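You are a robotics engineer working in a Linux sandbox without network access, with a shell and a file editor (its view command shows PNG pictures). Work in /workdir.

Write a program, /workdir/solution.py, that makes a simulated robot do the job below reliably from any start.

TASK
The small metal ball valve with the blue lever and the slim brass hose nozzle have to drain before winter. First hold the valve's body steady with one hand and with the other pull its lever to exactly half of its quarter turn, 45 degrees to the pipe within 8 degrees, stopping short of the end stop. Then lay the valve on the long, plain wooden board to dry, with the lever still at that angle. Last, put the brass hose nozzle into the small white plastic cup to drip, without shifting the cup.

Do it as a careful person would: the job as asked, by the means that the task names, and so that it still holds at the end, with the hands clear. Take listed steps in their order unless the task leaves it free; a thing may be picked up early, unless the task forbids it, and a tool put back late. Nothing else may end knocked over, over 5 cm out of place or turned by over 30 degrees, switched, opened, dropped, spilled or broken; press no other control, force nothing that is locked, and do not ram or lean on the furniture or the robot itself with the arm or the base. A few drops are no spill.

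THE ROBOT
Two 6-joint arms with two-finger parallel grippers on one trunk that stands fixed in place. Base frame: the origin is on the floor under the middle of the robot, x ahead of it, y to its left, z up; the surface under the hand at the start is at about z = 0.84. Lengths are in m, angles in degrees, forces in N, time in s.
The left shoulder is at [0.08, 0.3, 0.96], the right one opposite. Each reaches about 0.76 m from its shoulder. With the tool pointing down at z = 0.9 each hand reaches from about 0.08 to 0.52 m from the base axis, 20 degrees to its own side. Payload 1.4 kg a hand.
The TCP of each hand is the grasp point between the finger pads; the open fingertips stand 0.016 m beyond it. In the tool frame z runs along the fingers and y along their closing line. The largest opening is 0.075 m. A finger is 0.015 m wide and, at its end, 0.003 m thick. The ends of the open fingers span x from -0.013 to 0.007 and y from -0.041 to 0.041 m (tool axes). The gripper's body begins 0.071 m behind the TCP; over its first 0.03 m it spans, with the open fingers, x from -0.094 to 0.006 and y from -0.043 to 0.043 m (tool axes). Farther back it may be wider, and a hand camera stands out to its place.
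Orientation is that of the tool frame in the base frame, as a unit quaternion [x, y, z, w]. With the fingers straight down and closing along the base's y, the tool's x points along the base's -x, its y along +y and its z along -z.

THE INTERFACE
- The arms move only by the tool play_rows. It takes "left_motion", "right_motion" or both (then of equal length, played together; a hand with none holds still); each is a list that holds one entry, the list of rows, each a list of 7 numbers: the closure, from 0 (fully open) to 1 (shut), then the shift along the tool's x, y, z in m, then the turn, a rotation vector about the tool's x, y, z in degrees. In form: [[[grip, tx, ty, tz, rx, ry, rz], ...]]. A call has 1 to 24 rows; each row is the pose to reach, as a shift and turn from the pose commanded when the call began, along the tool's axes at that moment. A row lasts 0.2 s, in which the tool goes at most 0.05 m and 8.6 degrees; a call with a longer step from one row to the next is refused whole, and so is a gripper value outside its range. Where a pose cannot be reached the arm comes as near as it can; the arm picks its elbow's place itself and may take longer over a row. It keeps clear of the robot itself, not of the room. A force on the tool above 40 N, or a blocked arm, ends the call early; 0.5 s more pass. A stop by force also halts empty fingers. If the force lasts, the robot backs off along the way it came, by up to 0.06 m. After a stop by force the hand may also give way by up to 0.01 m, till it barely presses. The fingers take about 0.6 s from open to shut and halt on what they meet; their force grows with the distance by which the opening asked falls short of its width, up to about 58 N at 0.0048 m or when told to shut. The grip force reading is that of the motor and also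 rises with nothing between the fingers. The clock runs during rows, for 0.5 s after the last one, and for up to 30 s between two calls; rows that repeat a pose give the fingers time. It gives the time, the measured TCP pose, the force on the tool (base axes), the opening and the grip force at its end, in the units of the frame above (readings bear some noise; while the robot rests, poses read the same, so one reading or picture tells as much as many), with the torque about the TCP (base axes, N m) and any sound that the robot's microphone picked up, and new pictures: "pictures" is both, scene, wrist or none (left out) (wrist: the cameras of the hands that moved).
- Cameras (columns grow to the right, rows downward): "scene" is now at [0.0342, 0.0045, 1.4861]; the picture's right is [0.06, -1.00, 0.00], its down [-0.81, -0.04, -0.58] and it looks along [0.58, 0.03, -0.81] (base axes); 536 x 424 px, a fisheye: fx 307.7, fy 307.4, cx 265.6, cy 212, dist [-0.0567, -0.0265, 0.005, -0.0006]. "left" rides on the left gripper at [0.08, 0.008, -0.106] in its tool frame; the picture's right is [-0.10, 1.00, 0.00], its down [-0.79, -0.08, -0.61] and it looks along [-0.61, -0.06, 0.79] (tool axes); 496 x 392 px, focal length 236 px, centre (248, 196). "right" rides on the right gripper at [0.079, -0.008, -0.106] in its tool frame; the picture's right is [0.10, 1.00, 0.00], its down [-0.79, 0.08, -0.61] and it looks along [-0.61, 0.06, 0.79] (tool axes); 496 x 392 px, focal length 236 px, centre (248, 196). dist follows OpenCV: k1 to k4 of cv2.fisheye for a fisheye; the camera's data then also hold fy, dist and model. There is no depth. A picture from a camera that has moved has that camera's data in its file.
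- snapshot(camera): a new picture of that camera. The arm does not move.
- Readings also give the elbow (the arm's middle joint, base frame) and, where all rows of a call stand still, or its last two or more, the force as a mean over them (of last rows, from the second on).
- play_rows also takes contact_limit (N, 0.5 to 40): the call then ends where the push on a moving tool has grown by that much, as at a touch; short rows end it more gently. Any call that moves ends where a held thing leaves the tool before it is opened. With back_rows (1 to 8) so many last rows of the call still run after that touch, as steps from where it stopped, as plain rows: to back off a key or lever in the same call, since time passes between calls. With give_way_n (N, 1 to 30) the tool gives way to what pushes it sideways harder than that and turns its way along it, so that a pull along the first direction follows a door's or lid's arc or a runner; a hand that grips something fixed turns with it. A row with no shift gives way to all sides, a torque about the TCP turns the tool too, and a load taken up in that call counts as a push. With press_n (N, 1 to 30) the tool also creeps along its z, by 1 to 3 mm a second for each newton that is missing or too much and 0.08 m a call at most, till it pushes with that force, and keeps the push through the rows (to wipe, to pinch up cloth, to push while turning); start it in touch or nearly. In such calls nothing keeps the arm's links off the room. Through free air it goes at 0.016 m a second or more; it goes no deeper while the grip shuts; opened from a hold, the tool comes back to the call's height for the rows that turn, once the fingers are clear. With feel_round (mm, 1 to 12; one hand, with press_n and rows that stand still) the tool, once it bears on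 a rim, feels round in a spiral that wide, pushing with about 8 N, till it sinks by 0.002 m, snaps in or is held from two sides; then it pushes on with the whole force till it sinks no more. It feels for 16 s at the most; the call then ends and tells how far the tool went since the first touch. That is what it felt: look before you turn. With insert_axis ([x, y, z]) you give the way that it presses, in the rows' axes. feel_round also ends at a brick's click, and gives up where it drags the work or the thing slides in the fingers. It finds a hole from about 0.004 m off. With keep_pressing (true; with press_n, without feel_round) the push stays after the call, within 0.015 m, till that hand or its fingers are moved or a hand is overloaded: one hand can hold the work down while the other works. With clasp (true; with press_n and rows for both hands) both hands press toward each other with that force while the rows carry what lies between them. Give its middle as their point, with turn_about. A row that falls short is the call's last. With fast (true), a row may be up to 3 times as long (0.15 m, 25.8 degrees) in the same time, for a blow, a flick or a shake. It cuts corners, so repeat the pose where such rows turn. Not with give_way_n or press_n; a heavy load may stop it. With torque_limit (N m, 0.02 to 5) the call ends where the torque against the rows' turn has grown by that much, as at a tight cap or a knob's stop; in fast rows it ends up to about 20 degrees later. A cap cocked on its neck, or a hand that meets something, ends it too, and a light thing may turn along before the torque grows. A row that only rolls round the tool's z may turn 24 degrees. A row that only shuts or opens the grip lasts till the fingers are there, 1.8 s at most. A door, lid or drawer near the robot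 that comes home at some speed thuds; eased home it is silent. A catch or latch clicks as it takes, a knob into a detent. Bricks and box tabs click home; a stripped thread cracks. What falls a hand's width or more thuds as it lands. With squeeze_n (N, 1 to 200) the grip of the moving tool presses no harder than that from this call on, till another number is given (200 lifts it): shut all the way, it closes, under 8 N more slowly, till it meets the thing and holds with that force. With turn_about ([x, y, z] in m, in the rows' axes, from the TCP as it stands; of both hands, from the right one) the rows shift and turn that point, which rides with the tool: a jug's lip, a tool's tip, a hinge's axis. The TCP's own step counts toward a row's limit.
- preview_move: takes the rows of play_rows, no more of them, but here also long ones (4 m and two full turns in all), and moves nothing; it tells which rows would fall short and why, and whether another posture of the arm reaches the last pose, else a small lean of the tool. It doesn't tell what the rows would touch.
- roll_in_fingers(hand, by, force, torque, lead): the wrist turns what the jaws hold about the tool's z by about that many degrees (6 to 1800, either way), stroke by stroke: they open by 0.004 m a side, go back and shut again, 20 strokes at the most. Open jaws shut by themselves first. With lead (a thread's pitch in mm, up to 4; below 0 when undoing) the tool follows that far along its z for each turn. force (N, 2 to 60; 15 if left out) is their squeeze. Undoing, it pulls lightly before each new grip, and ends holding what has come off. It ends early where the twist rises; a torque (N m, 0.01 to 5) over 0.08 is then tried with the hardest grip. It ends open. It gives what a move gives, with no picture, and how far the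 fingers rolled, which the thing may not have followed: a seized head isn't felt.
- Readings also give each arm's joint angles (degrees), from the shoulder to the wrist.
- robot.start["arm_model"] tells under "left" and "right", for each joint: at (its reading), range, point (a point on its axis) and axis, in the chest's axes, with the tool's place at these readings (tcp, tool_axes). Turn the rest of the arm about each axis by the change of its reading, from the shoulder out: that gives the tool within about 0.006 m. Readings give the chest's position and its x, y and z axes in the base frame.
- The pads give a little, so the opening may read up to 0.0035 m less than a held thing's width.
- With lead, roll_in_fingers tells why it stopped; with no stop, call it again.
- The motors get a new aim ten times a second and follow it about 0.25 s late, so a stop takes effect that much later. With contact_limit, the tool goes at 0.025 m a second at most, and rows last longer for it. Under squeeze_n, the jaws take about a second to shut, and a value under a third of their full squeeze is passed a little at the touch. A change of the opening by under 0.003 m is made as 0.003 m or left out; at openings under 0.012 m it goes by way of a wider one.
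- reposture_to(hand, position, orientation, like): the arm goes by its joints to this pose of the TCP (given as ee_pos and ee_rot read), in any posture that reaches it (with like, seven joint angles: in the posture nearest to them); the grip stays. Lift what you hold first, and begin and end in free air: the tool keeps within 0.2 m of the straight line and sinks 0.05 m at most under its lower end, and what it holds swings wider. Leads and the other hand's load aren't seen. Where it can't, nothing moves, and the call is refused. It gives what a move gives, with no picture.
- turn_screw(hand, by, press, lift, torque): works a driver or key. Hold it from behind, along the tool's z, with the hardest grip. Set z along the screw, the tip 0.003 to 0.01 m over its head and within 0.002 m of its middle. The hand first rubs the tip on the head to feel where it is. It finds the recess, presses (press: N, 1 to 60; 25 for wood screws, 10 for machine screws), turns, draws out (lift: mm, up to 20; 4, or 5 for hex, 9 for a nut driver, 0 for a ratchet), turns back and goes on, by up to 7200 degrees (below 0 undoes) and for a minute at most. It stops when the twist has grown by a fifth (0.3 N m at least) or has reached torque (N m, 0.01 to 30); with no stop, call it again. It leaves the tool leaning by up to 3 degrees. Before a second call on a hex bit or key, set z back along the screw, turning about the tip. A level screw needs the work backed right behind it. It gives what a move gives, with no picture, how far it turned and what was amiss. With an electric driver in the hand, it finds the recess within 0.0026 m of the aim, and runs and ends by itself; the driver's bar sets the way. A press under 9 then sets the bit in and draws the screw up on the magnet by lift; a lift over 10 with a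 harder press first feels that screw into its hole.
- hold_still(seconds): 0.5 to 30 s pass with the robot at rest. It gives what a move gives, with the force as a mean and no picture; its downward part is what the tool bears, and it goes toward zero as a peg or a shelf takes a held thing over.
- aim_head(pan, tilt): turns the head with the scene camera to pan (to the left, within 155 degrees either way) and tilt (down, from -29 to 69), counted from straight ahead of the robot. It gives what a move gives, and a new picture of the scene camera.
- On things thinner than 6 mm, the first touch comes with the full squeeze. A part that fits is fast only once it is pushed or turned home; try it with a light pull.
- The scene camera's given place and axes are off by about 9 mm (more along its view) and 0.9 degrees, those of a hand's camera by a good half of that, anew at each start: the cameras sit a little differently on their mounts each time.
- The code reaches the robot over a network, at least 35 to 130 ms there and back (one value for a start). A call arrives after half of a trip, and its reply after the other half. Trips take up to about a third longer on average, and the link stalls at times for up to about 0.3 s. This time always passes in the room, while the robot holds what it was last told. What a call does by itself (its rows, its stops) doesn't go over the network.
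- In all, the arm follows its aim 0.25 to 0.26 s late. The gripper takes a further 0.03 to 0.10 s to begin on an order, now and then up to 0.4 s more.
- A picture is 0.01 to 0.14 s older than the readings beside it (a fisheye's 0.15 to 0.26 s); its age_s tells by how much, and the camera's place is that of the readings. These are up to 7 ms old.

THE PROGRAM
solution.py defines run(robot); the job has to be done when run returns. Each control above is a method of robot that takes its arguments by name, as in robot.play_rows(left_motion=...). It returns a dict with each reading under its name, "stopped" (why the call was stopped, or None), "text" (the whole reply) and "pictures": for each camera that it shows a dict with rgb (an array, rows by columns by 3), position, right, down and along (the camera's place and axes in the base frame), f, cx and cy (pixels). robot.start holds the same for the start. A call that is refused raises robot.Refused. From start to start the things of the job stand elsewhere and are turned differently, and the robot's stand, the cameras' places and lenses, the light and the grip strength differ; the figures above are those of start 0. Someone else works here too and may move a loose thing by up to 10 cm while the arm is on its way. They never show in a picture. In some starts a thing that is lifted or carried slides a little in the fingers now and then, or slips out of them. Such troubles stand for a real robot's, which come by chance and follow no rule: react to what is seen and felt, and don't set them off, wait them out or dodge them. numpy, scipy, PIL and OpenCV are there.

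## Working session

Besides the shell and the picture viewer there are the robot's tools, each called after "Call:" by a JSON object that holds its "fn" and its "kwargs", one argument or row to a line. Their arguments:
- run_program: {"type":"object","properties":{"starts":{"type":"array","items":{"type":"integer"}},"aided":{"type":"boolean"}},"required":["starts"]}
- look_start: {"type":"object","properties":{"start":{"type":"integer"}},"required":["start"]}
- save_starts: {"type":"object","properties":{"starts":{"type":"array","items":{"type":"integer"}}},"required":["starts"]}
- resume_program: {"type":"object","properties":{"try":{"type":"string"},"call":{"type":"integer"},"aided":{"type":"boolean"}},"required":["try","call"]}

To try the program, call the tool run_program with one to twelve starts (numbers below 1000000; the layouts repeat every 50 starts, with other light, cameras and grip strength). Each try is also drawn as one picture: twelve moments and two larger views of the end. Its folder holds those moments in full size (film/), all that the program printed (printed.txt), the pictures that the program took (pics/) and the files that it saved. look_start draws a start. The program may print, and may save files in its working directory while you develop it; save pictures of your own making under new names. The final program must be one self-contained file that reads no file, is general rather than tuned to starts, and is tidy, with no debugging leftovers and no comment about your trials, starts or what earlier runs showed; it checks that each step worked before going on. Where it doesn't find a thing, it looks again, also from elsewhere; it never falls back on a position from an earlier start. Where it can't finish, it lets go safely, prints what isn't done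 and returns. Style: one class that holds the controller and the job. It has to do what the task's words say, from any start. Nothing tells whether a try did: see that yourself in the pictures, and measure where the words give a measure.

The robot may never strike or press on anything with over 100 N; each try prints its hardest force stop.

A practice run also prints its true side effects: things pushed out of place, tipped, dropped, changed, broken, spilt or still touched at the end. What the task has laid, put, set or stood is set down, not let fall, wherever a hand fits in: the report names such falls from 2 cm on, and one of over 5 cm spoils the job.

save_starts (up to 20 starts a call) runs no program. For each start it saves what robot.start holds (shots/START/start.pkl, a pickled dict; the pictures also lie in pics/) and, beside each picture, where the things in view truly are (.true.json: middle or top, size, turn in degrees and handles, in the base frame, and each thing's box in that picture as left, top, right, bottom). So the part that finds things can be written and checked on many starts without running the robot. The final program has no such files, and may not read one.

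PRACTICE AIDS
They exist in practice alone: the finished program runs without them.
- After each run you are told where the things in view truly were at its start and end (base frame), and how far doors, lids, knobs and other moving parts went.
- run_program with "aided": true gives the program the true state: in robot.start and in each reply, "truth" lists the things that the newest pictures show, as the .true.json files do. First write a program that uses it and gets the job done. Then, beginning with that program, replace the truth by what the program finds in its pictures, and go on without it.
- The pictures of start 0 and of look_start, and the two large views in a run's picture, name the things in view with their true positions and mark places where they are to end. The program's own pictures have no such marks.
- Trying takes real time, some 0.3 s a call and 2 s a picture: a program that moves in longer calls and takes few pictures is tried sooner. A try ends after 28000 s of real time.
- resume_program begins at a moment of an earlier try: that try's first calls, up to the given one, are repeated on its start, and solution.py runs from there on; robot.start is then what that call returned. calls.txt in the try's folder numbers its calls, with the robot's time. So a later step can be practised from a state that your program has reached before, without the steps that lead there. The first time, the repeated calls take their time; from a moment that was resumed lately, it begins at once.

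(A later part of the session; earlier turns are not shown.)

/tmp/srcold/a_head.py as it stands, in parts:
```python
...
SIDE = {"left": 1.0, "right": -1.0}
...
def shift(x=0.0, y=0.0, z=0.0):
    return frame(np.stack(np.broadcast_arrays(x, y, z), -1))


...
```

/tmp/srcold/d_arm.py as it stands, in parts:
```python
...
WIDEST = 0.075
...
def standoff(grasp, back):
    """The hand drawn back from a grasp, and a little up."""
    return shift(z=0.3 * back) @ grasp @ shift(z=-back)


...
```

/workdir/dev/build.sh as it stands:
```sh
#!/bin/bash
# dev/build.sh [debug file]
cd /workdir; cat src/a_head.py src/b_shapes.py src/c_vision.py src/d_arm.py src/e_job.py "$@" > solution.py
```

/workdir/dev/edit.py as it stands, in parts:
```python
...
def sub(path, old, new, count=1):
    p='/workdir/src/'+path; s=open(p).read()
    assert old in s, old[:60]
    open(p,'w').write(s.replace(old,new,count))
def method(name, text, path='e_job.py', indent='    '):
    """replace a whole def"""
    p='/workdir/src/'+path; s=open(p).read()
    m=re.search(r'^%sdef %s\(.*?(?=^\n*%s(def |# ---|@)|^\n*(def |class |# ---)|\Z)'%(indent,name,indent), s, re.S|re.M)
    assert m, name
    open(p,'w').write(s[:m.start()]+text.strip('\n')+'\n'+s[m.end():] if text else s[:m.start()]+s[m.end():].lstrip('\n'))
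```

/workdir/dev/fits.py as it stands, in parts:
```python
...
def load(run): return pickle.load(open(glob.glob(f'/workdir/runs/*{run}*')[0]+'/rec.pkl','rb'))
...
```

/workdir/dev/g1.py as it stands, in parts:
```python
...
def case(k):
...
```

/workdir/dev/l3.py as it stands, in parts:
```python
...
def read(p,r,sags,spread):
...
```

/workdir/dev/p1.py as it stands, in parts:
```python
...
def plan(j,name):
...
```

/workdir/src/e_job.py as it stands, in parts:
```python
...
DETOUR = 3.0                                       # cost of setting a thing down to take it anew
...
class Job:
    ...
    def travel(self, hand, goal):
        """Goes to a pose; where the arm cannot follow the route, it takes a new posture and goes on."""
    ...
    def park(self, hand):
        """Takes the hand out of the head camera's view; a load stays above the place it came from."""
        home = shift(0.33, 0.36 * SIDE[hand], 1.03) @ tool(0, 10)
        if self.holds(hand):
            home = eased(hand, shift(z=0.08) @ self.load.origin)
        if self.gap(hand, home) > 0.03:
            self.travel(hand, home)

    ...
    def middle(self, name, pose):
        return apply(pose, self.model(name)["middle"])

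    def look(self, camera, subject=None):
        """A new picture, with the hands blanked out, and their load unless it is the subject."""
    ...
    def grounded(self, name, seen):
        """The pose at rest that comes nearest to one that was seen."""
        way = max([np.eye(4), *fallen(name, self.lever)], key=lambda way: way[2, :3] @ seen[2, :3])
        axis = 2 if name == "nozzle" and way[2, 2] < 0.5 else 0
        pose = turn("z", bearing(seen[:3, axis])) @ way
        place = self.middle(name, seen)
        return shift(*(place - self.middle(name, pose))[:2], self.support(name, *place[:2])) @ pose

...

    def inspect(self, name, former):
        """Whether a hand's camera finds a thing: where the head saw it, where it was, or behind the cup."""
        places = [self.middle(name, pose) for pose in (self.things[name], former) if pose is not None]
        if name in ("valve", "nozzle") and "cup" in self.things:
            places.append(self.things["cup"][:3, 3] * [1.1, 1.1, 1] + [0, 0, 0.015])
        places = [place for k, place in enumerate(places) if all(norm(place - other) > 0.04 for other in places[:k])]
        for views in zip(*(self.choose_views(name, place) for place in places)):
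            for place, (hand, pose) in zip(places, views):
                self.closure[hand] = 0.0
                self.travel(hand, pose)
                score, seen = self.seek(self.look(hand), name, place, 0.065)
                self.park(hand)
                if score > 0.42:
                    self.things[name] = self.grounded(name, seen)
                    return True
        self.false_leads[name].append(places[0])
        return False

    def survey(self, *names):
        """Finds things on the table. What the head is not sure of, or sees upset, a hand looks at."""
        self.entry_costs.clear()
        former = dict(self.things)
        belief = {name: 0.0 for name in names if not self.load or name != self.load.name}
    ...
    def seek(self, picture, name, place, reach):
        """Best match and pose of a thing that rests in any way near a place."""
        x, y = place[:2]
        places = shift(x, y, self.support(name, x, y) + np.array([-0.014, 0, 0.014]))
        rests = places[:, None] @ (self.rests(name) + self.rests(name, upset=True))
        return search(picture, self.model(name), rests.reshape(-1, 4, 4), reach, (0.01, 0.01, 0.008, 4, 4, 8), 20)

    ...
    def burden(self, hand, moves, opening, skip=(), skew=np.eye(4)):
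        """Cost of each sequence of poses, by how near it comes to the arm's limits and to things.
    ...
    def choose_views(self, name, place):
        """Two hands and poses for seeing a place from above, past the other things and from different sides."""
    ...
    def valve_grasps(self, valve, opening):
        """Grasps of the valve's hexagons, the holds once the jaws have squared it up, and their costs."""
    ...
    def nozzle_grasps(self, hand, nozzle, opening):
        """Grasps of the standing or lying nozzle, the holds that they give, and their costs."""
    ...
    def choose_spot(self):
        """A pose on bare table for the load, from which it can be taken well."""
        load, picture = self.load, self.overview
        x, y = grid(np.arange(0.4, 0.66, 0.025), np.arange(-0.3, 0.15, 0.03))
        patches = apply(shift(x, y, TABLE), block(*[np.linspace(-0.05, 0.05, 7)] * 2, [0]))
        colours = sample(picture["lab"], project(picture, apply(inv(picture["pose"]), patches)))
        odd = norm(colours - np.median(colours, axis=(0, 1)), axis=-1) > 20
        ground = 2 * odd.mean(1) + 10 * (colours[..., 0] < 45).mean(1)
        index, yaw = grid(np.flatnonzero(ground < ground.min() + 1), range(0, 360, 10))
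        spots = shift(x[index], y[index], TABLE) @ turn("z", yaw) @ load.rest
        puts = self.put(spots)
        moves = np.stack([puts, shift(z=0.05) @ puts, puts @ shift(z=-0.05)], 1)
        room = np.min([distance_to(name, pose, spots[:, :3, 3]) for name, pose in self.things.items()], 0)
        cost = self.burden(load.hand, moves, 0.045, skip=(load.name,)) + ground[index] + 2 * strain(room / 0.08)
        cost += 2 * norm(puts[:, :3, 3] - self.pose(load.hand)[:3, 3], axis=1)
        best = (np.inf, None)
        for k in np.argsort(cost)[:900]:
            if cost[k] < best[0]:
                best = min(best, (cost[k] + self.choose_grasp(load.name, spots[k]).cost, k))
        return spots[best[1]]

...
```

```bash
cd /workdir && cat dev/dbg.py dev/drop.py dev/only_nozzle.py dev/only_valve.py dev/sum.py dev/ev.py dev/edit.py; ls runs | tail -20
```

```text
# ======== development logging ========
import pickle, time, traceback
_STACK = []; _LOG = open('log.txt', 'w'); _REC = []; _depth = [0]; _JOB = []
def _p(*a): print('  ' * _depth[0] + ' '.join(map(str, a)), file=_LOG, flush=True)
def _s(x):
    if isinstance(x, np.ndarray) and x.shape == (4, 4):
        return '[%d %d %d|%d %d %d]' % (*np.round(x[:3, 3] * 1000), *np.round(Rotation.from_matrix(x[:3, :3]).as_euler('ZYX', degrees=True)))
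    if isinstance(x, np.ndarray): return str(np.round(x, 3).tolist()) if x.size < 8 else 'arr'
    if isinstance(x, dict): return '{}'
    if isinstance(x, SimpleNamespace): return '<%s %s c%.2f o%d %s %s>' % (x.name, x.hand, x.cost, x.opening * 1000, 'D' if x.direct else '-', _s(x.pose))
    if isinstance(x, (tuple, list)): return '(' + ' '.join(map(_s, x)) + ')'
    if isinstance(x, float): return '%.3f' % x
    return str(x)
def _wrap(name, quiet=False):
    f = getattr(Job, name, None)
    if f is None: return
    def g(self, *a, **k):
        _JOB[:] = [self]
        if not quiet: _p('>', name, *map(_s, a), 't=%.0f' % self.reading['t'], '#%d' % _N[0]); _depth[0] += 1
        _STACK.append(name)
        try: r = f(self, *a, **k)
        except Exception as e:
            if not getattr(e, '_told', 0): _p('! %s: %r' % ('/'.join(_STACK), e)); e._told = 1
            raise
        finally:
            _STACK.pop()
            if not quiet: _depth[0] -= 1
        if name in ('settle', 'travel'):
            _p(name, a[0][0], _s(a[1]), 'miss', np.round((self.pose(a[0]) - a[1])[:3, 3] * 1000).astype(int).tolist(), 'clear %d' % (1000 * self.clearance(a[0], self.pose(a[0]), self.width(a[0]))), '#%d' % _N[0])
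        elif name == 'grip': _p('grip', a[0][0], self.width(a[0]))
        elif name == 'calibrate': _p('mount', *[np.round(m * 1000, 1) for m in self.mount_error.values()])
        elif name == 'check_hold': _p('hold', _s(inv(self.load.hold)), self.width(self.load.hand))
        elif name == 'read_lever': _p('lever', self.lever)
        elif name == 'survey': _p(*[n + _s(t) for n, t in self.things.items()])
        elif name == 'relocate': _p('head_error', _s(self.head_error), _s(self.things[a[0]]))
        elif name == 'choose_grasp':
            if not _busy[0]: _p(name, _s(r))
        elif r is not None: _p('=', name, _s(r))
        return r
    setattr(Job, name, g)
_busy = [0]; _N = [0]
def _mute(name):
    f = getattr(Job, name, None)
    if f is None: return
    def g(self, *a, **k):
        _busy[0] += 1
        try: return f(self, *a, **k)
        finally: _busy[0] -= 1
    setattr(Job, name, g)
for _n in 'choose_spot choose_rest choose_nudge'.split(): _mute(_n)
for _n in 'survey inspect pick take nudge set_down lower set_lever pull_lever lay_valve drain_valve drain_nozzle stand_nozzle present_valve recover confirm_cup nozzle_in_cup reposture'.split(): _wrap(_n)
for _n in 'calibrate relocate find settle travel grip check_hold read_lever choose_grasp choose_spot choose_rest choose_posture choose_nudge'.split(): _wrap(_n, True)
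_search = search
def search(picture, model, poses, *a, **k):
    score, pose = _search(picture, model, poses, *a, **k)
    _REC.append(dict(pic={k: v for k, v in picture.items() if k not in ('lab', 'slopes', 'colour', 'free', 'tints', 'brass')}, free=picture['free'].astype(bool), name=model['name'],
                     lever=_JOB[0].lever if _JOB else 0, where=list(_STACK), poses=poses if len(poses) < 40 else None, args=a, pose=pose, score=score, truth=_TRUTH[0]))
    mid = model['middle']; near = min(poses, key=lambda T: norm(apply(T, mid) - apply(pose, mid)) + norm(T[:3, :3] - pose[:3, :3]) / 20)
    _p('fit%d' % (len(_REC) - 1), model['name'], '%.2f' % score, _s(pose), 'd', np.round((apply(pose, mid) - apply(poses[len(poses) // 2] if len(poses) < 40 else near, mid)) * 1000).astype(int).tolist())
    return score, pose
class _Robot:
    def __init__(self, robot): self._r = robot; self.start = robot.start; self.Refused = robot.Refused; self._seen = {}
    def __getattr__(self, name):
        def call(**k):
            r = getattr(self._r, name)(**k); _N[0] += 1
            for l in r['text'].split('\n'):
                if 'short' in l or 'sound' in l.lower() or 'heard' in l: _p('~', l[:150])
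            if r.get('stopped'): _p('~ STOP', r['stopped'])
            if name == 'play_rows' and _depth[0] and _TRACE[0]:
                h = 'left' if 'left_motion' in k else 'right'; _p('.', np.round(np.array(r[h + '_ee_pos']) * 1000, 1).tolist())
            if name == 'snapshot': _TRUTH[0] = r.get('truth')
            for t in r.get('truth', []):
                n = t['name']
                if n in ('ball valve', 'ball valve lever', 'hose nozzle', 'mixing cup', 'oak shelf board'):
                    v = t['now'] if 'now' in t else (t['centre'], t['yaw'], t['tilt'])
                    if self._seen.get(n) != v: _p('   TRUE', n, v); self._seen[n] = v
            return r
        return call
_TRACE = [0]; _TRUTH = [None]
_lower = Job.lower
def _lower2(self, *a, **k):
    _TRACE[0] = 1
    try: return _lower(self, *a, **k)
    finally: _TRACE[0] = 0
Job.lower = _lower2
_run = run
def run(robot):
    try: _run(_Robot(robot))
    except Exception: _p(traceback.format_exc()[-700:]); print(traceback.format_exc()[-300:])
    finally: pickle.dump(_REC, open('rec.pkl', 'wb'))


# ======== practice: drop each load, early in the carry ========
_DROP = dict(valve=1, nozzle=1)
_rng = np.random.default_rng()
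_travel = Job.travel
def _travel2(self, hand, goal):
    if self.holds(hand) and _DROP.get(self.load.name) and 'recover' not in _STACK:
        _DROP[self.load.name] -= 1
        path = self.route(hand, goal); k = min(len(path), max(1, _rng.integers(-3, 10)))
        origin = self.pose(hand); steps = inv(origin) @ path[:k + 1]
        rows = [[1.0 if i < k - 1 else 0.45, *s[:3, 3].tolist(), *rotation_vector(s).tolist()] for i, s in enumerate(steps)]
        _p('~ DROP at row %d' % k)
        self.reading = self.robot.play_rows(**{hand + '_motion': [rows]})
        self.reading = self.robot.play_rows(**{hand + '_motion': [[[0.45, 0, 0, 0, 0, 0, 0]] * 3]})
        self.play(hand, np.array([self.pose(hand)] * 4))
    return _travel(self, hand, goal)
Job.travel = _travel2
_DROP.update(valve=0, nozzle=3)
Job.drain_valve = lambda self: self.survey("board", "valve", "nozzle", "cup")
_DROP.update(valve=3, nozzle=0)
Job.drain_nozzle = lambda self: None
# python3 dev/sum.py 020 -> one block per try
import sys,glob,re,ast,numpy as np
for pat in sys.argv[1:]:
  for d in sorted(glob.glob(f'/workdir/runs/{pat}*')):
    L=open(d+'/log.txt').read().split('\n'); T={}; T0={}; ev=[]; low=None; sc={}; cur='ball valve'; before='?'
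    def add(e):
        if not ev or ev[-1]!=e: ev.append(e)
    for i,l in enumerate(L):
        s=l.strip(); m=re.match(r'TRUE (.*?) ([\(\-\d].*)',s)
        if m:
            n=m[1]; v=ast.literal_eval(m[2]); T[n]=v; T0.setdefault(n,v)
        elif s.startswith('> lower'): low=1
        elif s.startswith('grip') and low: low=None; add('rel(%s)'%before)
        elif s.startswith('!'): low=None; add('\n   !%d '%(i+1)+re.sub(r'drain_\w+/|RuntimeError|[()\']','',s[2:])[:100]+'\n  ')
        elif s.startswith('~'): add('~'+re.sub(r'; short.*|\(1 is.*','',re.sub(r'.*\(row \d+: ','',s))[:28])
        elif s.startswith('lever'): add('L%s/%s'%(s.split()[1],T.get('ball valve lever')))
        elif s.startswith('> take'): g=s.split(); add('take:%s,%s,%s,%s,%s'%(g[2][1],g[3][0],g[4],g[5],g[6])); cur='ball valve' if 'valve' in g[2] else 'hose nozzle'
        elif s.startswith('hold'): g=re.findall(r'-?[\d.]+',s); add('h[%s %s %s|%s w%.0f]'%(g[0],g[1],g[2],g[4],float(g[6])*1000))
        elif s.startswith('> nudge'): add('NUDGE')
        elif s.startswith('> repost'): add('HOP')
        if low and s.startswith('.'):
            v=T.get(cur); before='z%s t%s'%(v[0][2],v[2]) if v else '?'
    cup=np.hypot(*(np.array(T['mixing cup'][0])-T0['mixing cup'][0])[:2])*1000 if 'mixing cup' in T else -1
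    P=open(d+'/printed.txt').read().strip()
    print(d.split('/')[-1],P[:8],'cup %.0f'%cup); print('  ',' '.join(ev)[:1500])
# python3 dev/ev.py RUN [from [to]] -> the main events
import sys,glob,re
for d in sorted(glob.glob('/workdir/runs/*'+sys.argv[1]+'*')):
    print('==',d.split('/')[-1]); L=open(d+'/log.txt').read().split('\n'); last=None; pend=None; n=0
    for i,l in enumerate(L):
        s=l.strip()
        if s.startswith('TRUE hose') or s.startswith('TRUE ball valve ('): pend=s[5:]
        if s.startswith('> survey') and pend: print('   true',pend); pend=None
        if s.startswith('~ DROP'): print(i+1,s)
        elif s.startswith('> take'): print(i+1,s[:100])
        elif s.startswith('= inspect'): print(i+1,s,L[i-2].strip()[:60])
        elif s.startswith('!') and 'slipped' not in s:
            s=re.sub(r'drain_\w+/|RuntimeError|[()\']','',s)[:100]
            if s!=last: print(i+1,s)
            n+=1; last=s
            if n>=int(sys.argv[2] if len(sys.argv)>2 else 3): break
import re
def sub(path, old, new, count=1):
    p='/workdir/src/'+path; s=open(p).read()
    assert old in s, old[:60]
    open(p,'w').write(s.replace(old,new,count))
def method(name, text, path='e_job.py', indent='    '):
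    """replace a whole def"""
    p='/workdir/src/'+path; s=open(p).read()
    m=re.search(r'^%sdef %s\(.*?(?=^\n*%s(def |# ---|@)|^\n*(def |class |# ---)|\Z)'%(indent,name,indent), s, re.S|re.M)
    assert m, name
    open(p,'w').write(s[:m.start()]+text.strip('\n')+'\n'+s[m.end():] if text else s[:m.start()]+s[m.end():].lstrip('\n'))
027_start10
027_start4
027_start7
027_start8
028_start10
028_start4
028_start7
028_start8
029_start11
029_start12
029_start15
029_start16
030_start16
031_start11
032_start17
032_start18
032_start19
032_start21
032_start23
032_start24
```

```bash
cd /workdir && cat dev/g1.py dev/p1.py dev/r1.py; cat truth.py | head -40
```

```text
# graspability of lying nozzles, offline
import sys,time; sys.path.insert(0,'/workdir'); sys.path.insert(0,'/workdir/dev')
from multiprocessing import Pool
exec(open('/workdir/dev/p1.py').read().split("if __name__")[0])
def lying(j,x,y,b):
    P=turn('z',b)@fallen('nozzle',0)[0]; m=j.middle('nozzle',P); return shift(x-m[0],y-m[1],.84)@P
def case(k):
    real=[(17,.603,.09,143),(18,.612,.151,130),(19,.384,-.054,155),(21,.608,.152,106),(23,.531,.05,150),(24,.647,-.128,-30),(12,.668,.116,75),(9,.633,-.006,-70),(17,.53,.101,160)]
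    if k<len(real): s,x,y,b=real[k]; j=job(s); P=lying(j,x,y,b)
    else:
        s=k%50; j=job(s); rng=np.random.default_rng(k); n=j.things['nozzle'][:2,3]; c=j.things['cup'][:2,3]
        for _ in range(999):
            x,y=n+rng.normal([-.03,0],[.04,.05])+(c-n)*rng.uniform(0,.5); b=rng.uniform(0,360); P=lying(j,x,y,b)
            ax=apply(P,np.c_[np.zeros((9,2)),np.linspace(0,.085,9)]); r=np.linspace(.014,.005,9)
            gap=min((np.hypot(*(ax[:,:2]-c).T)-.035-r).min(),(distance_to('board',j.things['board'],ax)-r).min())
            if gap>-.001 and x<.70 and (k%3 or gap<.003): break
    j.things['valve']=j.things['board']@shift(z=.02); j.things['nozzle']=P; return j,s,x,y,b
def one(k):
    j,s,x,y,b=case(k); t=time.time(); o=j.choose_grasp('nozzle',j.things['nozzle']); g=j.things['nozzle']@o.pose
    a,sp=joints_for(o.hand,g); room=np.minimum(a-LIMITS[:,0],LIMITS[:,1]-a).min()
    return o.cost,f'{k} s{s} {x:.2f} {y:.2f} b{b:.0f} R{min(np.hypot(x-.06,y-.3),np.hypot(x-.06,y+.3)):.2f} cup{1000*np.hypot(x-j.things["cup"][0,3],y-j.things["cup"][1,3]):.0f} :: '+desc(j,o)+f' z{o.pose[2,3]*1000:.0f} bank{np.degrees(np.arcsin(g[2,1])):.0f} spare{sp*1000:.0f} room{room:.0f} {time.time()-t:.1f}s'
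if __name__=='__main__':
    with Pool(2) as p: out=p.map(one,range(99))
    c=np.array([o[0] for o in out]); print([(t,(c<t).sum()) for t in (3,4,5,6,8,12,30)])
    for o in out[:9]: print(o[1])
    print()
    for o in sorted(out[9:],key=lambda o:-o[0])[:int(sys.argv[1])]: print(o[1])
import sys,time; sys.path.insert(0,'/workdir')
from truth import *
for f in ('a_head','b_shapes','c_vision','d_arm','e_job'): exec(open(f'/workdir/src/{f}.py').read())
N={'valve':'ball valve','nozzle':'hose nozzle','cup':'mixing cup','board':'oak shelf board'}
class R: pass
def job(s):
    r=R(); r.start=start(s); j=Job(r); th=truth(s)
    j.things={k:shift(*th[n]['centre'][:2],.84)@turn('z',th[n]['yaw'] if k in('valve','board') else 0) for k,n in N.items()}
    j.overview=prepare(r.start['pictures']['scene']); j.reading=dict(r.start); return j
def desc(j,o):
    g=j.things[o.name]@o.pose; z=g[:3,2]
    return f"{o.cost:.1f} {o.hand[0]} {'D' if o.direct else '-'} h{bearing(z):.0f} t{np.degrees(np.arccos(-z[2])):.0f} o{o.opening*1000:.0f} cl{j.clearance(o.hand,g,o.opening,(o.name,))*1000:.0f}"
def hold(j,o):
    j.reading[o.hand+'_ee_pos']=(j.things[o.name]@o.pose)[:3,3]; j.reading[o.hand+"_gripper_width"]=.025; j.load=o; o.level=0; del j.things[o.name]
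def plan(j,name):
    out=''
    for k in range(4):
        o=j.choose_grasp(name,j.things[name]); out+=desc(j,o); hold(j,o)
        if o.direct: break
        sp=j.choose_spot(); j.things[name]=j.grounded(name,sp); j.load=None; out+=f" >{sp[0,3]:.2f},{sp[1,3]:.2f}> "
    if name=='valve' and o.direct:
        H=j.choose_posture(); out+=f" H{H[:3,3].round(2).tolist()}{Rotation.from_matrix(H[:3,:3]).as_euler('ZYX',degrees=True).round().astype(int).tolist()}".replace(', ',',')
        j.things['valve']=j.choose_rest(); j.entry_costs.clear()
    elif o.direct: out+=f" e{j.choose_entry(o.hand,o.hold)[0]:.1f}"
    j.load=None
    return out
if __name__=='__main__':
  for s in map(int,sys.argv[1:]):
    j=job(s); t0=time.time(); out=f'{s:2d} '+plan(j,'valve')+' | '; keep=dict(j.things); out+=plan(j,'nozzle')+f' {time.time()-t0:.0f}s'
    t0=time.time(); j.things=keep; j.things['nozzle']=keep['nozzle']@turn('z',s*77)@fallen('nozzle',0)[0]
    print(out,'\n     lying:',plan(j,'nozzle'),f'{time.time()-t0:.0f}s',flush=True)
import sys; sys.path.insert(0,'/workdir')
for f in ('a_head','b_shapes','c_vision','d_arm','e_job'): exec(open(f'/workdir/src/{f}.py').read())
def P(x,y,z,a,b,c): return frame(np.array([x,y,z])/1000, Rotation.from_euler('ZYX',[a,b,c],degrees=True).as_matrix())
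def S(x): return '[%d %d %d|%d %d %d]' % (*np.round(x[:3, 3] * 1000), *np.round(Rotation.from_matrix(x[:3, :3]).as_euler('ZYX', degrees=True)))
j=Job.__new__(Job); j.lever=0
j.things=dict(board=P(453,152,840,110,0,0),nozzle=P(701,129,840,0,0,0),cup=P(623,88,840,0,0,0))
hold=inv(P(-30,0,22,-180,41,179))
j.load=SimpleNamespace(hand='right',name='valve',hold=hold)
start=P(437,-100,905,-106,42,-174)
j.pose=lambda h:start; j.width=lambda h:0.0257
goal=P(509,56,928,76,-17,-74)@inv(hold)
print(S(goal), joints_for('right',np.array([start,goal]))[0].round())
for p in j.route('right',goal): print(S(p), S(p@hold), joints_for('right',p[None])[0].round())
import json,pickle,glob,numpy as np
def truth(s):
    th={}
    for c in ['scene','left','right']:
        for t in json.load(open(f'/workdir/shots/{s}/pics/000_{c}.true.json'))['things']: th[t['name']]=t
    return th
def start(s): return pickle.load(open(f'/workdir/shots/{s}/start.pkl','rb'))
if __name__=='__main__':
  names=set()
  for s in range(50):
    th=truth(s); names|=set(th)
    o=f'{s:2d} '
    for n in ['ball valve','hose nozzle','mixing cup','oak shelf board']:
        if n not in th: o+=' --- |'; continue
        t=th[n];x,y,z=t['centre']
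        rl=np.hypot(x-.06,y-.3);rr=np.hypot(x-.06,y+.3)
        o+=f"{x:.3f} {y:6.3f} "+(f"{t['yaw']:5.0f} " if n[0] in 'bo' else '')+f"L{rl:.2f} R{rr:.2f} "+('' if t['tilt']==0 else 'TILT')+'|'
    print(o, [round(v,3) for n in ['ball valve','hose nozzle','mixing cup','oak shelf board'] if n in th for v in th[n]['size']]!=[0.085, 0.034, 0.044,0.028, 0.028, 0.085,0.067, 0.067, 0.066,0.22,0.1,0.02], th.get('ball valve',{}).get('foot_top_z'))
  print(names)
```

```bash
cd /workdir && cat > /tmp/e.py <<'EOF'
import sys; sys.path.insert(0,'/workdir/dev')
from edit import *
method('choose_grasp','''
    def choose_grasp(self, name, pose, bound=np.inf, **sights):
        """The best grasp of a thing at this pose that costs less than the bound, given where a hand sees it.

        A grasp is direct if the job can go on from it.
        """
        best = SimpleNamespace(cost=bound)
        choices = product((WIDEST, 0.052), ["right"]) if name == "valve" else product((WIDEST, 0.052, 0.04), SIDE)
        for opening, hand in choices:
            found = self.valve_grasps(pose, opening) if name == "valve" else self.nozzle_grasps(hand, pose, opening)
            grasps, holds, rest, cost, onward = found
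            cost = cost + onward + sum(1.5 * (norm((grasps - failed) * [1, 1, 1, 8], axis=(1, 2)) < 0.35)
                                       for by, failed in self.failed_grasps if by == hand)
            worth = cost < best.cost
            moves = np.stack([grasps, standoff(grasps, 0.055), shift(z=0.025) @ grasps], 1)[worth]
            cost[worth] += self.burden(hand, moves, opening, (name,), sights.get(hand, pose) @ inv(pose))
            k = cost.argmin()
            if cost[k] < best.cost:
                best = SimpleNamespace(name=name, hand=hand, cost=cost[k], pose=inv(pose) @ grasps[k], opening=opening,
                                       hold=holds[k], rest=rest, direct=onward[k] < DETOUR)
        return best
''')
sub('e_job.py','''        best = (np.inf, None)
        for k in np.argsort(cost)[:900]:
            if cost[k] < best[0]:
                best = min(best, (cost[k] + self.choose_grasp(load.name, spots[k]).cost, k))
        return spots[best[1]]''','''        least, best = np.inf, None
        for k in np.argsort(cost)[:900]:
            if cost[k] < least:
                total = cost[k] + self.choose_grasp(load.name, spots[k], least - cost[k]).cost
                if total < least - 1e-6:
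                    least, best = total, spots[k]
        return best''')
method('inspect','''
    def inspect(self, name, former):
        """Whether a hand's camera finds a thing: where the head saw it, where it was, or behind the cup."""
        places = [self.middle(name, pose) for pose in (self.things[name], former) if pose is not None]
        if name in ("valve", "nozzle") and "cup" in self.things:
            places.append(self.things["cup"][:3, 3] * [1.1, 1.1, 1] + [0, 0, 0.015])
        places = [place for k, place in enumerate(places) if all(norm(place - other) > 0.04 for other in places[:k])]
        best = 0.35
        for views in zip(*(self.choose_views(name, place) for place in places)):
            for place, (hand, pose) in zip(places, views):
                self.closure[hand] = 0.0
                self.travel(hand, pose)
                score, seen = self.seek(self.look(hand), name, place, 0.065)
                self.park(hand)
                if score > best:
                    best, self.things[name] = score, self.grounded(name, seen)
                if score > 0.44:
                    return True
        if best == 0.35:
            self.false_leads[name].append(places[0])
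        return best > 0.35
''')
EOF
python3 /tmp/e.py
cat > dev/g2.py <<'EOF'
# whole plan for lying nozzles, offline
exec(open('/workdir/dev/g1.py').read().split("if __name__=='__main__':\n    with")[0])
def two(k):
    j,s,x,y,b=case(k); t=time.time()
    return f'{k} s{s} {x:.2f} {y:.2f} b{b:.0f} :: '+plan(j,'nozzle')+f' {time.time()-t:.0f}s'
if __name__=='__main__':
    with Pool(2) as p:
        for o in p.imap(two,range(int(sys.argv[1]),int(sys.argv[2]))): print(o,flush=True)
EOF
export OMP_NUM_THREADS=1 OPENBLAS_NUM_THREADS=1; timeout 550 python3 dev/g2.py 0 10
```

```text
0 s17 0.60 0.09 b143 :: 3.8 l - h-12 t38 o52 cl21 >0.49,-0.07> 0.5 l D h-100 t35 o52 cl19 e0.1 10s
1 s18 0.61 0.15 b130 :: 10.3 l - h11 t38 o75 cl1 >0.44,0.14> 0.5 l D h30 t35 o75 cl19 e0.1 6s
2 s19 0.38 -0.05 b155 :: 3.2 r - h97 t9 o52 cl20 >0.44,-0.09> 0.7 l D h15 t35 o75 cl19 e0.1 13s
3 s21 0.61 0.15 b106 :: 4.8 l - h-44 t28 o52 cl11 >0.49,0.08> 0.5 l D h30 t35 o75 cl19 e0.1 25s
4 s23 0.53 0.05 b150 :: 3.3 l - h-30 t25 o52 cl20 >0.55,-0.01> 3.4 l - h-43 t26 o52 cl19 >0.53,0.05> 1.9 l D h-90 t35 o40 cl6 e0.1 5s
5 s24 0.65 -0.13 b-30 :: 3.8 r - h-5 t38 o52 cl21 >0.51,-0.07> 1.1 l D h-95 t35 o52 cl19 e0.1 39s
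6 s12 0.67 0.12 b75 :: 7.8 l - h18 t42 o52 cl10 >0.43,-0.07> 2.6 l D h-105 t25 o52 cl4 e0.6 11s
7 s9 0.63 -0.01 b-70 :: 4.5 l - h-48 t48 o75 cl12 >0.52,-0.12> 3.0 r - h-50 t25 o75 cl22 >0.43,-0.19> 1.6 l D h-110 t35 o75 cl19 e0.1 36s
8 s17 0.53 0.10 b160 :: 3.3 l - h-20 t25 o52 cl20 >0.51,-0.01> 3.1 r - h83 t26 o52 cl22 >0.48,-0.13> 1.0 l D h-105 t35 o52 cl19 e0.1 24s
9 s9 0.57 0.13 b355 :: 3.8 l - h-20 t15 o75 cl15 >0.38,-0.04> 3.1 r - h10 t5 o52 cl21 >0.41,-0.19> 0.9 l D h-110 t35 o75 cl19 e0.1 36s
```

```bash
cd /workdir && sed -i 's/nozzle=3)/nozzle=2)/' dev/only_nozzle.py && dev/build.sh dev/dbg.py dev/drop.py dev/only_nozzle.py
```

```text
(no output)
```

Call:
{"fn": "run_program", "kwargs": {
  "starts": [17,18,19,21,23,24],
  "aided": true
}}

```text
start 17: the program ran to its end; ended at 666 s after 353 calls; force stops 1, the hardest at 40 N; side effects: none; picture: runs/033_start17/film.png
truly, at the start (base frame, m): ball valve middle [0.58, -0.082, 0.862], turned -53.0 degrees; ball valve lever middle [0.589, -0.094, 0.888], turned to 0.0 degrees (shut 90.0, open 0.0); oak shelf board middle [0.385, 0.046, 0.85], turned 78.0 degrees; hose nozzle middle [0.667, 0.04, 0.882], turned -49.0 degrees; mixing cup middle [0.578, 0.188, 0.873], turned -154.0 degrees; chore list middle [0.485, -0.28, 0.84], its own corners [[0.534, -0.206, 0.84], [0.424, -0.215, 0.84], [0.436, -0.355, 0.84], [0.546, -0.345, 0.84]], 100% lying open; trailer hubcap middle [0.39, -0.55, 0.853], turned -90.0 degrees; wheel cloth middle [0.627, -0.447, 0.843], its own corners [[0.696, -0.522, 0.844], [0.699, -0.383, 0.843], [0.561, -0.375, 0.845], [0.558, -0.514, 0.843]], 100% lying open; tin of paste wax middle [0.68, -0.26, 0.853], turned 90.0 degrees; sanding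 block middle [0.69, -0.1, 0.855], turned 90.0 degrees; waxing brush middle [0.753, 0.107, 0.882], turned 90.0 degrees; spray bottle middle [0.7, -0.6, 0.975], turned -70.0 degrees; spray bottle trigger middle [0.687, -0.566, 1.065], turned to -0.0 degrees (shut 0.0, open 20.0)
truly, at the end (base frame, m): ball valve middle [0.58, -0.082, 0.862], turned -53.0 degrees; ball valve lever middle [0.589, -0.094, 0.888], turned to 0.0 degrees (shut 90.0, open 0.0); oak shelf board middle [0.385, 0.046, 0.85], turned 78.0 degrees; hose nozzle middle [0.577, 0.184, 0.887], turned 119.0 degrees; mixing cup middle [0.565, 0.188, 0.873], turned -150.0 degrees; chore list middle [0.487, -0.283, 0.84], its own corners [[0.534, -0.207, 0.84], [0.425, -0.22, 0.84], [0.441, -0.359, 0.84], [0.55, -0.346, 0.84]], 100% lying open; trailer hubcap middle [0.39, -0.55, 0.853], turned -90.0 degrees; wheel cloth middle [0.627, -0.447, 0.843], its own corners [[0.696, -0.522, 0.844], [0.699, -0.383, 0.843], [0.561, -0.375, 0.845], [0.558, -0.514, 0.843]], 100% lying open; tin of paste wax middle [0.68, -0.26, 0.853], turned 90.0 degrees; spray bottle trigger middle [0.687, -0.566, 1.065], turned to -0.0 degrees (shut 0.0, open 20.0); spray bottle middle [0.7, -0.6, 0.975], turned -70.0 degrees
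truly, parts that move: ball valve lever turns from 90 (shut) to 0 (open) degrees: 0 at the start, 0 to 0 on the way, 0 at the end; spray bottle trigger turns from 0 (shut) to 20 (open) degrees: -0 at the start, -0 to -0 on the way, -0 at the end; second garage door section turns from -4 (shut) to 100 (open) degrees: 0 at the start, 0 to 0 on the way, 0 at the end
Done.

start 18: the program ran to its end; ended at 641 s after 287 calls; force stops 0; side effects: hose nozzle on the floor; picture: runs/033_start18/film.png
truly, at the start (base frame, m): ball valve middle [0.613, -0.14, 0.862], turned 94.0 degrees; ball valve lever middle [0.612, -0.125, 0.888], turned to 0.0 degrees (shut 90.0, open 0.0); oak shelf board middle [0.479, -0.077, 0.85], turned -102.0 degrees; hose nozzle middle [0.693, 0.114, 0.882], turned -71.0 degrees; mixing cup middle [0.573, 0.118, 0.873], turned 37.0 degrees; chore list middle [0.535, -0.33, 0.84], its own corners [[0.584, -0.256, 0.84], [0.474, -0.265, 0.84], [0.486, -0.405, 0.84], [0.596, -0.395, 0.84]], 100% lying open; trailer hubcap middle [0.44, -0.6, 0.853], turned -90.0 degrees; tin of paste wax middle [0.73, -0.31, 0.853], turned 90.0 degrees; wheel cloth middle [0.677, -0.497, 0.843], its own corners [[0.746, -0.572, 0.844], [0.749, -0.433, 0.843], [0.611, -0.425, 0.845], [0.608, -0.564, 0.843]], 100% lying open; sanding block middle [0.74, -0.15, 0.855], turned 90.0 degrees; waxing brush middle [0.755, 0.057, 0.882], turned 90.0 degrees
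truly, at the end (base frame, m): ball valve middle [0.613, -0.14, 0.862], turned 94.0 degrees; ball valve lever middle [0.612, -0.125, 0.888], turned to 0.0 degrees (shut 90.0, open 0.0); oak shelf board middle [0.479, -0.077, 0.85], turned -102.0 degrees; hose nozzle middle [0.51, 0.859, 0.013], turned 56.0 degrees; mixing cup middle [0.573, 0.118, 0.873], turned 37.0 degrees; chore list middle [0.535, -0.33, 0.84], its own corners [[0.584, -0.256, 0.84], [0.474, -0.265, 0.84], [0.486, -0.405, 0.84], [0.596, -0.395, 0.84]], 100% lying open; trailer hubcap middle [0.44, -0.6, 0.853], turned -90.0 degrees; wheel cloth middle [0.677, -0.497, 0.843], its own corners [[0.746, -0.572, 0.844], [0.749, -0.433, 0.843], [0.611, -0.425, 0.845], [0.608, -0.564, 0.843]], 100% lying open; tin of paste wax middle [0.73, -0.31, 0.853], turned 90.0 degrees
truly, parts that move: ball valve lever turns from 90 (shut) to 0 (open) degrees: 0 at the start, 0 to 0 on the way, 0 at the end; second garage door section turns from -4 (shut) to 100 (open) degrees: 0 at the start, 0 to 0 on the way, 0 at the end; spray bottle trigger turns from 0 (shut) to 20 (open) degrees: -0 at the start, -0 to -0 on the way, -0 at the end
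Not done: putting the nozzle into the cup (the nozzle is not in sight).

start 19: the program ran to its end; ended at 799 s after 382 calls; force stops 0; side effects: mixing cup tipped; mixing cup on the floor; mixing cup was pushed out of place; picture: runs/033_start19/film.png
truly, at the start (base frame, m): ball valve middle [0.5, -0.101, 0.862], turned -78.0 degrees; ball valve lever middle [0.503, -0.116, 0.888], turned to 0.0 degrees (shut 90.0, open 0.0); oak shelf board middle [0.464, 0.041, 0.85], turned -178.0 degrees; hose nozzle middle [0.566, -0.06, 0.882], turned -10.0 degrees; mixing cup middle [0.56, 0.14, 0.873], turned 90.0 degrees; chore list middle [0.535, -0.33, 0.84], its own corners [[0.584, -0.256, 0.84], [0.474, -0.265, 0.84], [0.486, -0.405, 0.84], [0.596, -0.395, 0.84]], 100% lying open; trailer hubcap middle [0.44, -0.6, 0.853], turned -90.0 degrees; tin of paste wax middle [0.73, -0.31, 0.853], turned 90.0 degrees; wheel cloth middle [0.677, -0.497, 0.843], its own corners [[0.746, -0.572, 0.844], [0.749, -0.433, 0.843], [0.611, -0.425, 0.845], [0.608, -0.564, 0.843]], 100% lying open; sanding block middle [0.74, -0.15, 0.855], turned 90.0 degrees; waxing brush middle [0.72, 0.087, 0.882], turned 90.0 degrees
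truly, at the end (base frame, m): ball valve middle [0.507, -0.125, 0.862], turned -78.0 degrees; ball valve lever middle [0.51, -0.139, 0.888], turned to 0.0 degrees (shut 90.0, open 0.0); oak shelf board middle [0.488, 0.078, 0.85], turned 180.0 degrees; hose nozzle middle [0.521, 0.015, 0.85], turned -101.0 degrees; mixing cup middle [-0.15, 1.039, 0.036], turned 16.0 degrees; chore list middle [0.535, -0.33, 0.84], its own corners [[0.584, -0.256, 0.84], [0.474, -0.265, 0.84], [0.486, -0.405, 0.84], [0.596, -0.395, 0.84]], 100% lying open; trailer hubcap middle [0.44, -0.6, 0.853], turned -90.0 degrees; wheel cloth middle [0.677, -0.497, 0.843], its own corners [[0.746, -0.572, 0.844], [0.749, -0.433, 0.843], [0.611, -0.425, 0.845], [0.608, -0.564, 0.843]], 100% lying open; tin of paste wax middle [0.73, -0.31, 0.853], turned 90.0 degrees
truly, parts that move: ball valve lever turns from 90 (shut) to 0 (open) degrees: 0 at the start, 0 to 0 on the way, 0 at the end; spray bottle trigger turns from 0 (shut) to 20 (open) degrees: -0 at the start, -0 to -0 on the way, -0 at the end
Not done: putting the nozzle into the cup (the nozzle is not where it was).

start 21: the program ran to its end; ended at 757 s after 399 calls; force stops 0; side effects: mixing cup tipped; mixing cup on the floor; mixing cup was pushed out of place; picture: runs/033_start21/film.png
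truly, at the start (base frame, m): ball valve middle [0.567, 0.005, 0.862], turned -29.0 degrees; ball valve lever middle [0.58, -0.002, 0.888], turned to 0.0 degrees (shut 90.0, open 0.0); oak shelf board middle [0.417, 0.184, 0.85], turned 27.0 degrees; hose nozzle middle [0.636, 0.079, 0.882], turned -6.0 degrees; mixing cup middle [0.606, 0.226, 0.873], turned -143.0 degrees; chore list middle [0.535, -0.23, 0.84], its own corners [[0.584, -0.156, 0.84], [0.474, -0.165, 0.84], [0.486, -0.305, 0.84], [0.596, -0.295, 0.84]], 100% lying open; trailer hubcap middle [0.44, -0.5, 0.853], turned -90.0 degrees; wheel cloth middle [0.677, -0.397, 0.843], its own corners [[0.746, -0.472, 0.844], [0.749, -0.333, 0.843], [0.611, -0.325, 0.845], [0.608, -0.464, 0.843]], 100% lying open; tin of paste wax middle [0.73, -0.21, 0.853], turned 90.0 degrees; waxing brush middle [0.767, 0.157, 0.882], turned 90.0 degrees; sanding block middle [0.74, -0.05, 0.855], turned 90.0 degrees; spray bottle middle [0.75, -0.55, 0.975], turned -70.0 degrees; spray bottle trigger middle [0.737, -0.516, 1.065], turned to -0.0 degrees (shut 0.0, open 20.0)
truly, at the end (base frame, m): ball valve middle [0.567, 0.005, 0.862], turned -29.0 degrees; ball valve lever middle [0.58, -0.002, 0.888], turned to 0.0 degrees (shut 90.0, open 0.0); oak shelf board middle [0.416, 0.184, 0.85], turned 27.0 degrees; hose nozzle middle [0.45, -0.34, 0.85], turned 5.0 degrees; mixing cup middle [1.025, 0.709, 0.033], turned -24.0 degrees; trailer hubcap middle [0.44, -0.5, 0.853], turned -90.0 degrees; chore list middle [0.535, -0.23, 0.84], its own corners [[0.584, -0.156, 0.84], [0.474, -0.165, 0.84], [0.486, -0.305, 0.84], [0.596, -0.295, 0.84]], 100% lying open; wheel cloth middle [0.677, -0.397, 0.843],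 its own corners [[0.746, -0.472, 0.844], [0.749, -0.333, 0.843], [0.611, -0.325, 0.845], [0.608, -0.464, 0.843]], 100% lying open; spray bottle trigger middle [0.737, -0.516, 1.065], turned to -0.0 degrees (shut 0.0, open 20.0)
truly, parts that move: ball valve lever turns from 90 (shut) to 0 (open) degrees: 0 at the start, 0 to 0 on the way, 0 at the end; spray bottle trigger turns from 0 (shut) to 20 (open) degrees: -0 at the start, -0 to -0 on the way, -0 at the end
Not done: putting the nozzle into the cup (the nozzle is not in the cup).

start 23: the program ran to its end; ended at 308 s after 171 calls; force stops 0; side effects: none; picture: runs/033_start23/film.png
truly, at the start (base frame, m): ball valve middle [0.55, -0.15, 0.862], turned -159.0 degrees; ball valve lever middle [0.536, -0.155, 0.888], turned to 0.0 degrees (shut 90.0, open 0.0); oak shelf board middle [0.427, 0.02, 0.85], turned -99.0 degrees; hose nozzle middle [0.611, -0.015, 0.882], turned 10.0 degrees; mixing cup middle [0.609, 0.119, 0.873], turned 102.0 degrees; chore list middle [0.585, -0.33, 0.84], its own corners [[0.634, -0.256, 0.84], [0.524, -0.265, 0.84], [0.536, -0.405, 0.84], [0.646, -0.395, 0.84]], 100% lying open; trailer hubcap middle [0.49, -0.6, 0.853], turned -90.0 degrees; tin of paste wax middle [0.78, -0.31, 0.853], turned 90.0 degrees; wheel cloth middle [0.727, -0.497, 0.843], its own corners [[0.796, -0.572, 0.844], [0.799, -0.433, 0.843], [0.661, -0.425, 0.845], [0.658, -0.564, 0.843]], 100% lying open; sanding block middle [0.79, -0.15, 0.855], turned 90.0 degrees
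truly, at the end (base frame, m): ball valve middle [0.55, -0.15, 0.862], turned -159.0 degrees; ball valve lever middle [0.536, -0.155, 0.888], turned to 0.0 degrees (shut 90.0, open 0.0); oak shelf board middle [0.427, 0.02, 0.85], turned -99.0 degrees; hose nozzle middle [0.613, 0.121, 0.887], turned -81.0 degrees; mixing cup middle [0.609, 0.119, 0.873], turned 102.0 degrees; chore list middle [0.585, -0.33, 0.84], its own corners [[0.634, -0.256, 0.84], [0.524, -0.265, 0.84], [0.536, -0.405, 0.84], [0.646, -0.395, 0.84]], 100% lying open; trailer hubcap middle [0.49, -0.6, 0.853], turned -90.0 degrees
truly, parts that move: ball valve lever turns from 90 (shut) to 0 (open) degrees: 0 at the start, 0 to 0 on the way, 0 at the end
Done.

start 24: the program ran to its end; ended at 548 s after 301 calls; force stops 0; side effects: mixing cup was pushed out of place; picture: runs/033_start24/film.png
truly, at the start (base frame, m): ball valve middle [0.545, 0.035, 0.862], turned -33.0 degrees; ball valve lever middle [0.558, 0.027, 0.888], turned to 0.0 degrees (shut 90.0, open 0.0); oak shelf board middle [0.421, 0.08, 0.85], turned -90.0 degrees; hose nozzle middle [0.666, -0.06, 0.882], turned 109.0 degrees; mixing cup middle [0.616, 0.183, 0.873], turned 45.0 degrees; chore list middle [0.585, -0.28, 0.84], its own corners [[0.634, -0.206, 0.84], [0.524, -0.215, 0.84], [0.536, -0.355, 0.84], [0.646, -0.345, 0.84]], 100% lying open; trailer hubcap middle [0.49, -0.55, 0.853], turned -90.0 degrees; wheel cloth middle [0.727, -0.447, 0.843], its own corners [[0.796, -0.522, 0.844], [0.799, -0.383, 0.843], [0.661, -0.375, 0.845], [0.658, -0.514, 0.843]], 100% lying open; waxing brush middle [0.731, 0.107, 0.882], turned 90.0 degrees; tin of paste wax middle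 [0.78, -0.26, 0.853], turned 90.0 degrees; sanding block middle [0.79, -0.1, 0.855], turned 90.0 degrees
truly, at the end (base frame, m): ball valve middle [0.545, 0.035, 0.862], turned -33.0 degrees; ball valve lever middle [0.558, 0.027, 0.888], turned to 0.0 degrees (shut 90.0, open 0.0); oak shelf board middle [0.421, 0.08, 0.85], turned -90.0 degrees; hose nozzle middle [0.629, 0.13, 0.887], turned 126.0 degrees; mixing cup middle [0.616, 0.128, 0.873], turned 38.0 degrees; trailer hubcap middle [0.49, -0.55, 0.853], turned -90.0 degrees; chore list middle [0.585, -0.281, 0.84], its own corners [[0.634, -0.206, 0.84], [0.524, -0.215, 0.84], [0.536, -0.355, 0.84], [0.645, -0.346, 0.84]], 100% lying open; wheel cloth middle [0.727, -0.447, 0.843], its own corners [[0.796, -0.522, 0.844], [0.799, -0.383, 0.843], [0.661, -0.375, 0.845], [0.658, -0.514, 0.843]], 100% lying open
truly, parts that move: ball valve lever turns from 90 (shut) to 0 (open) degrees: 0 at the start, 0 to 0 on the way, 0 at the end; spray bottle trigger turns from 0 (shut) to 20 (open) degrees: -0 at the start, -0 to -0 on the way, -0 at the end
Done.
```

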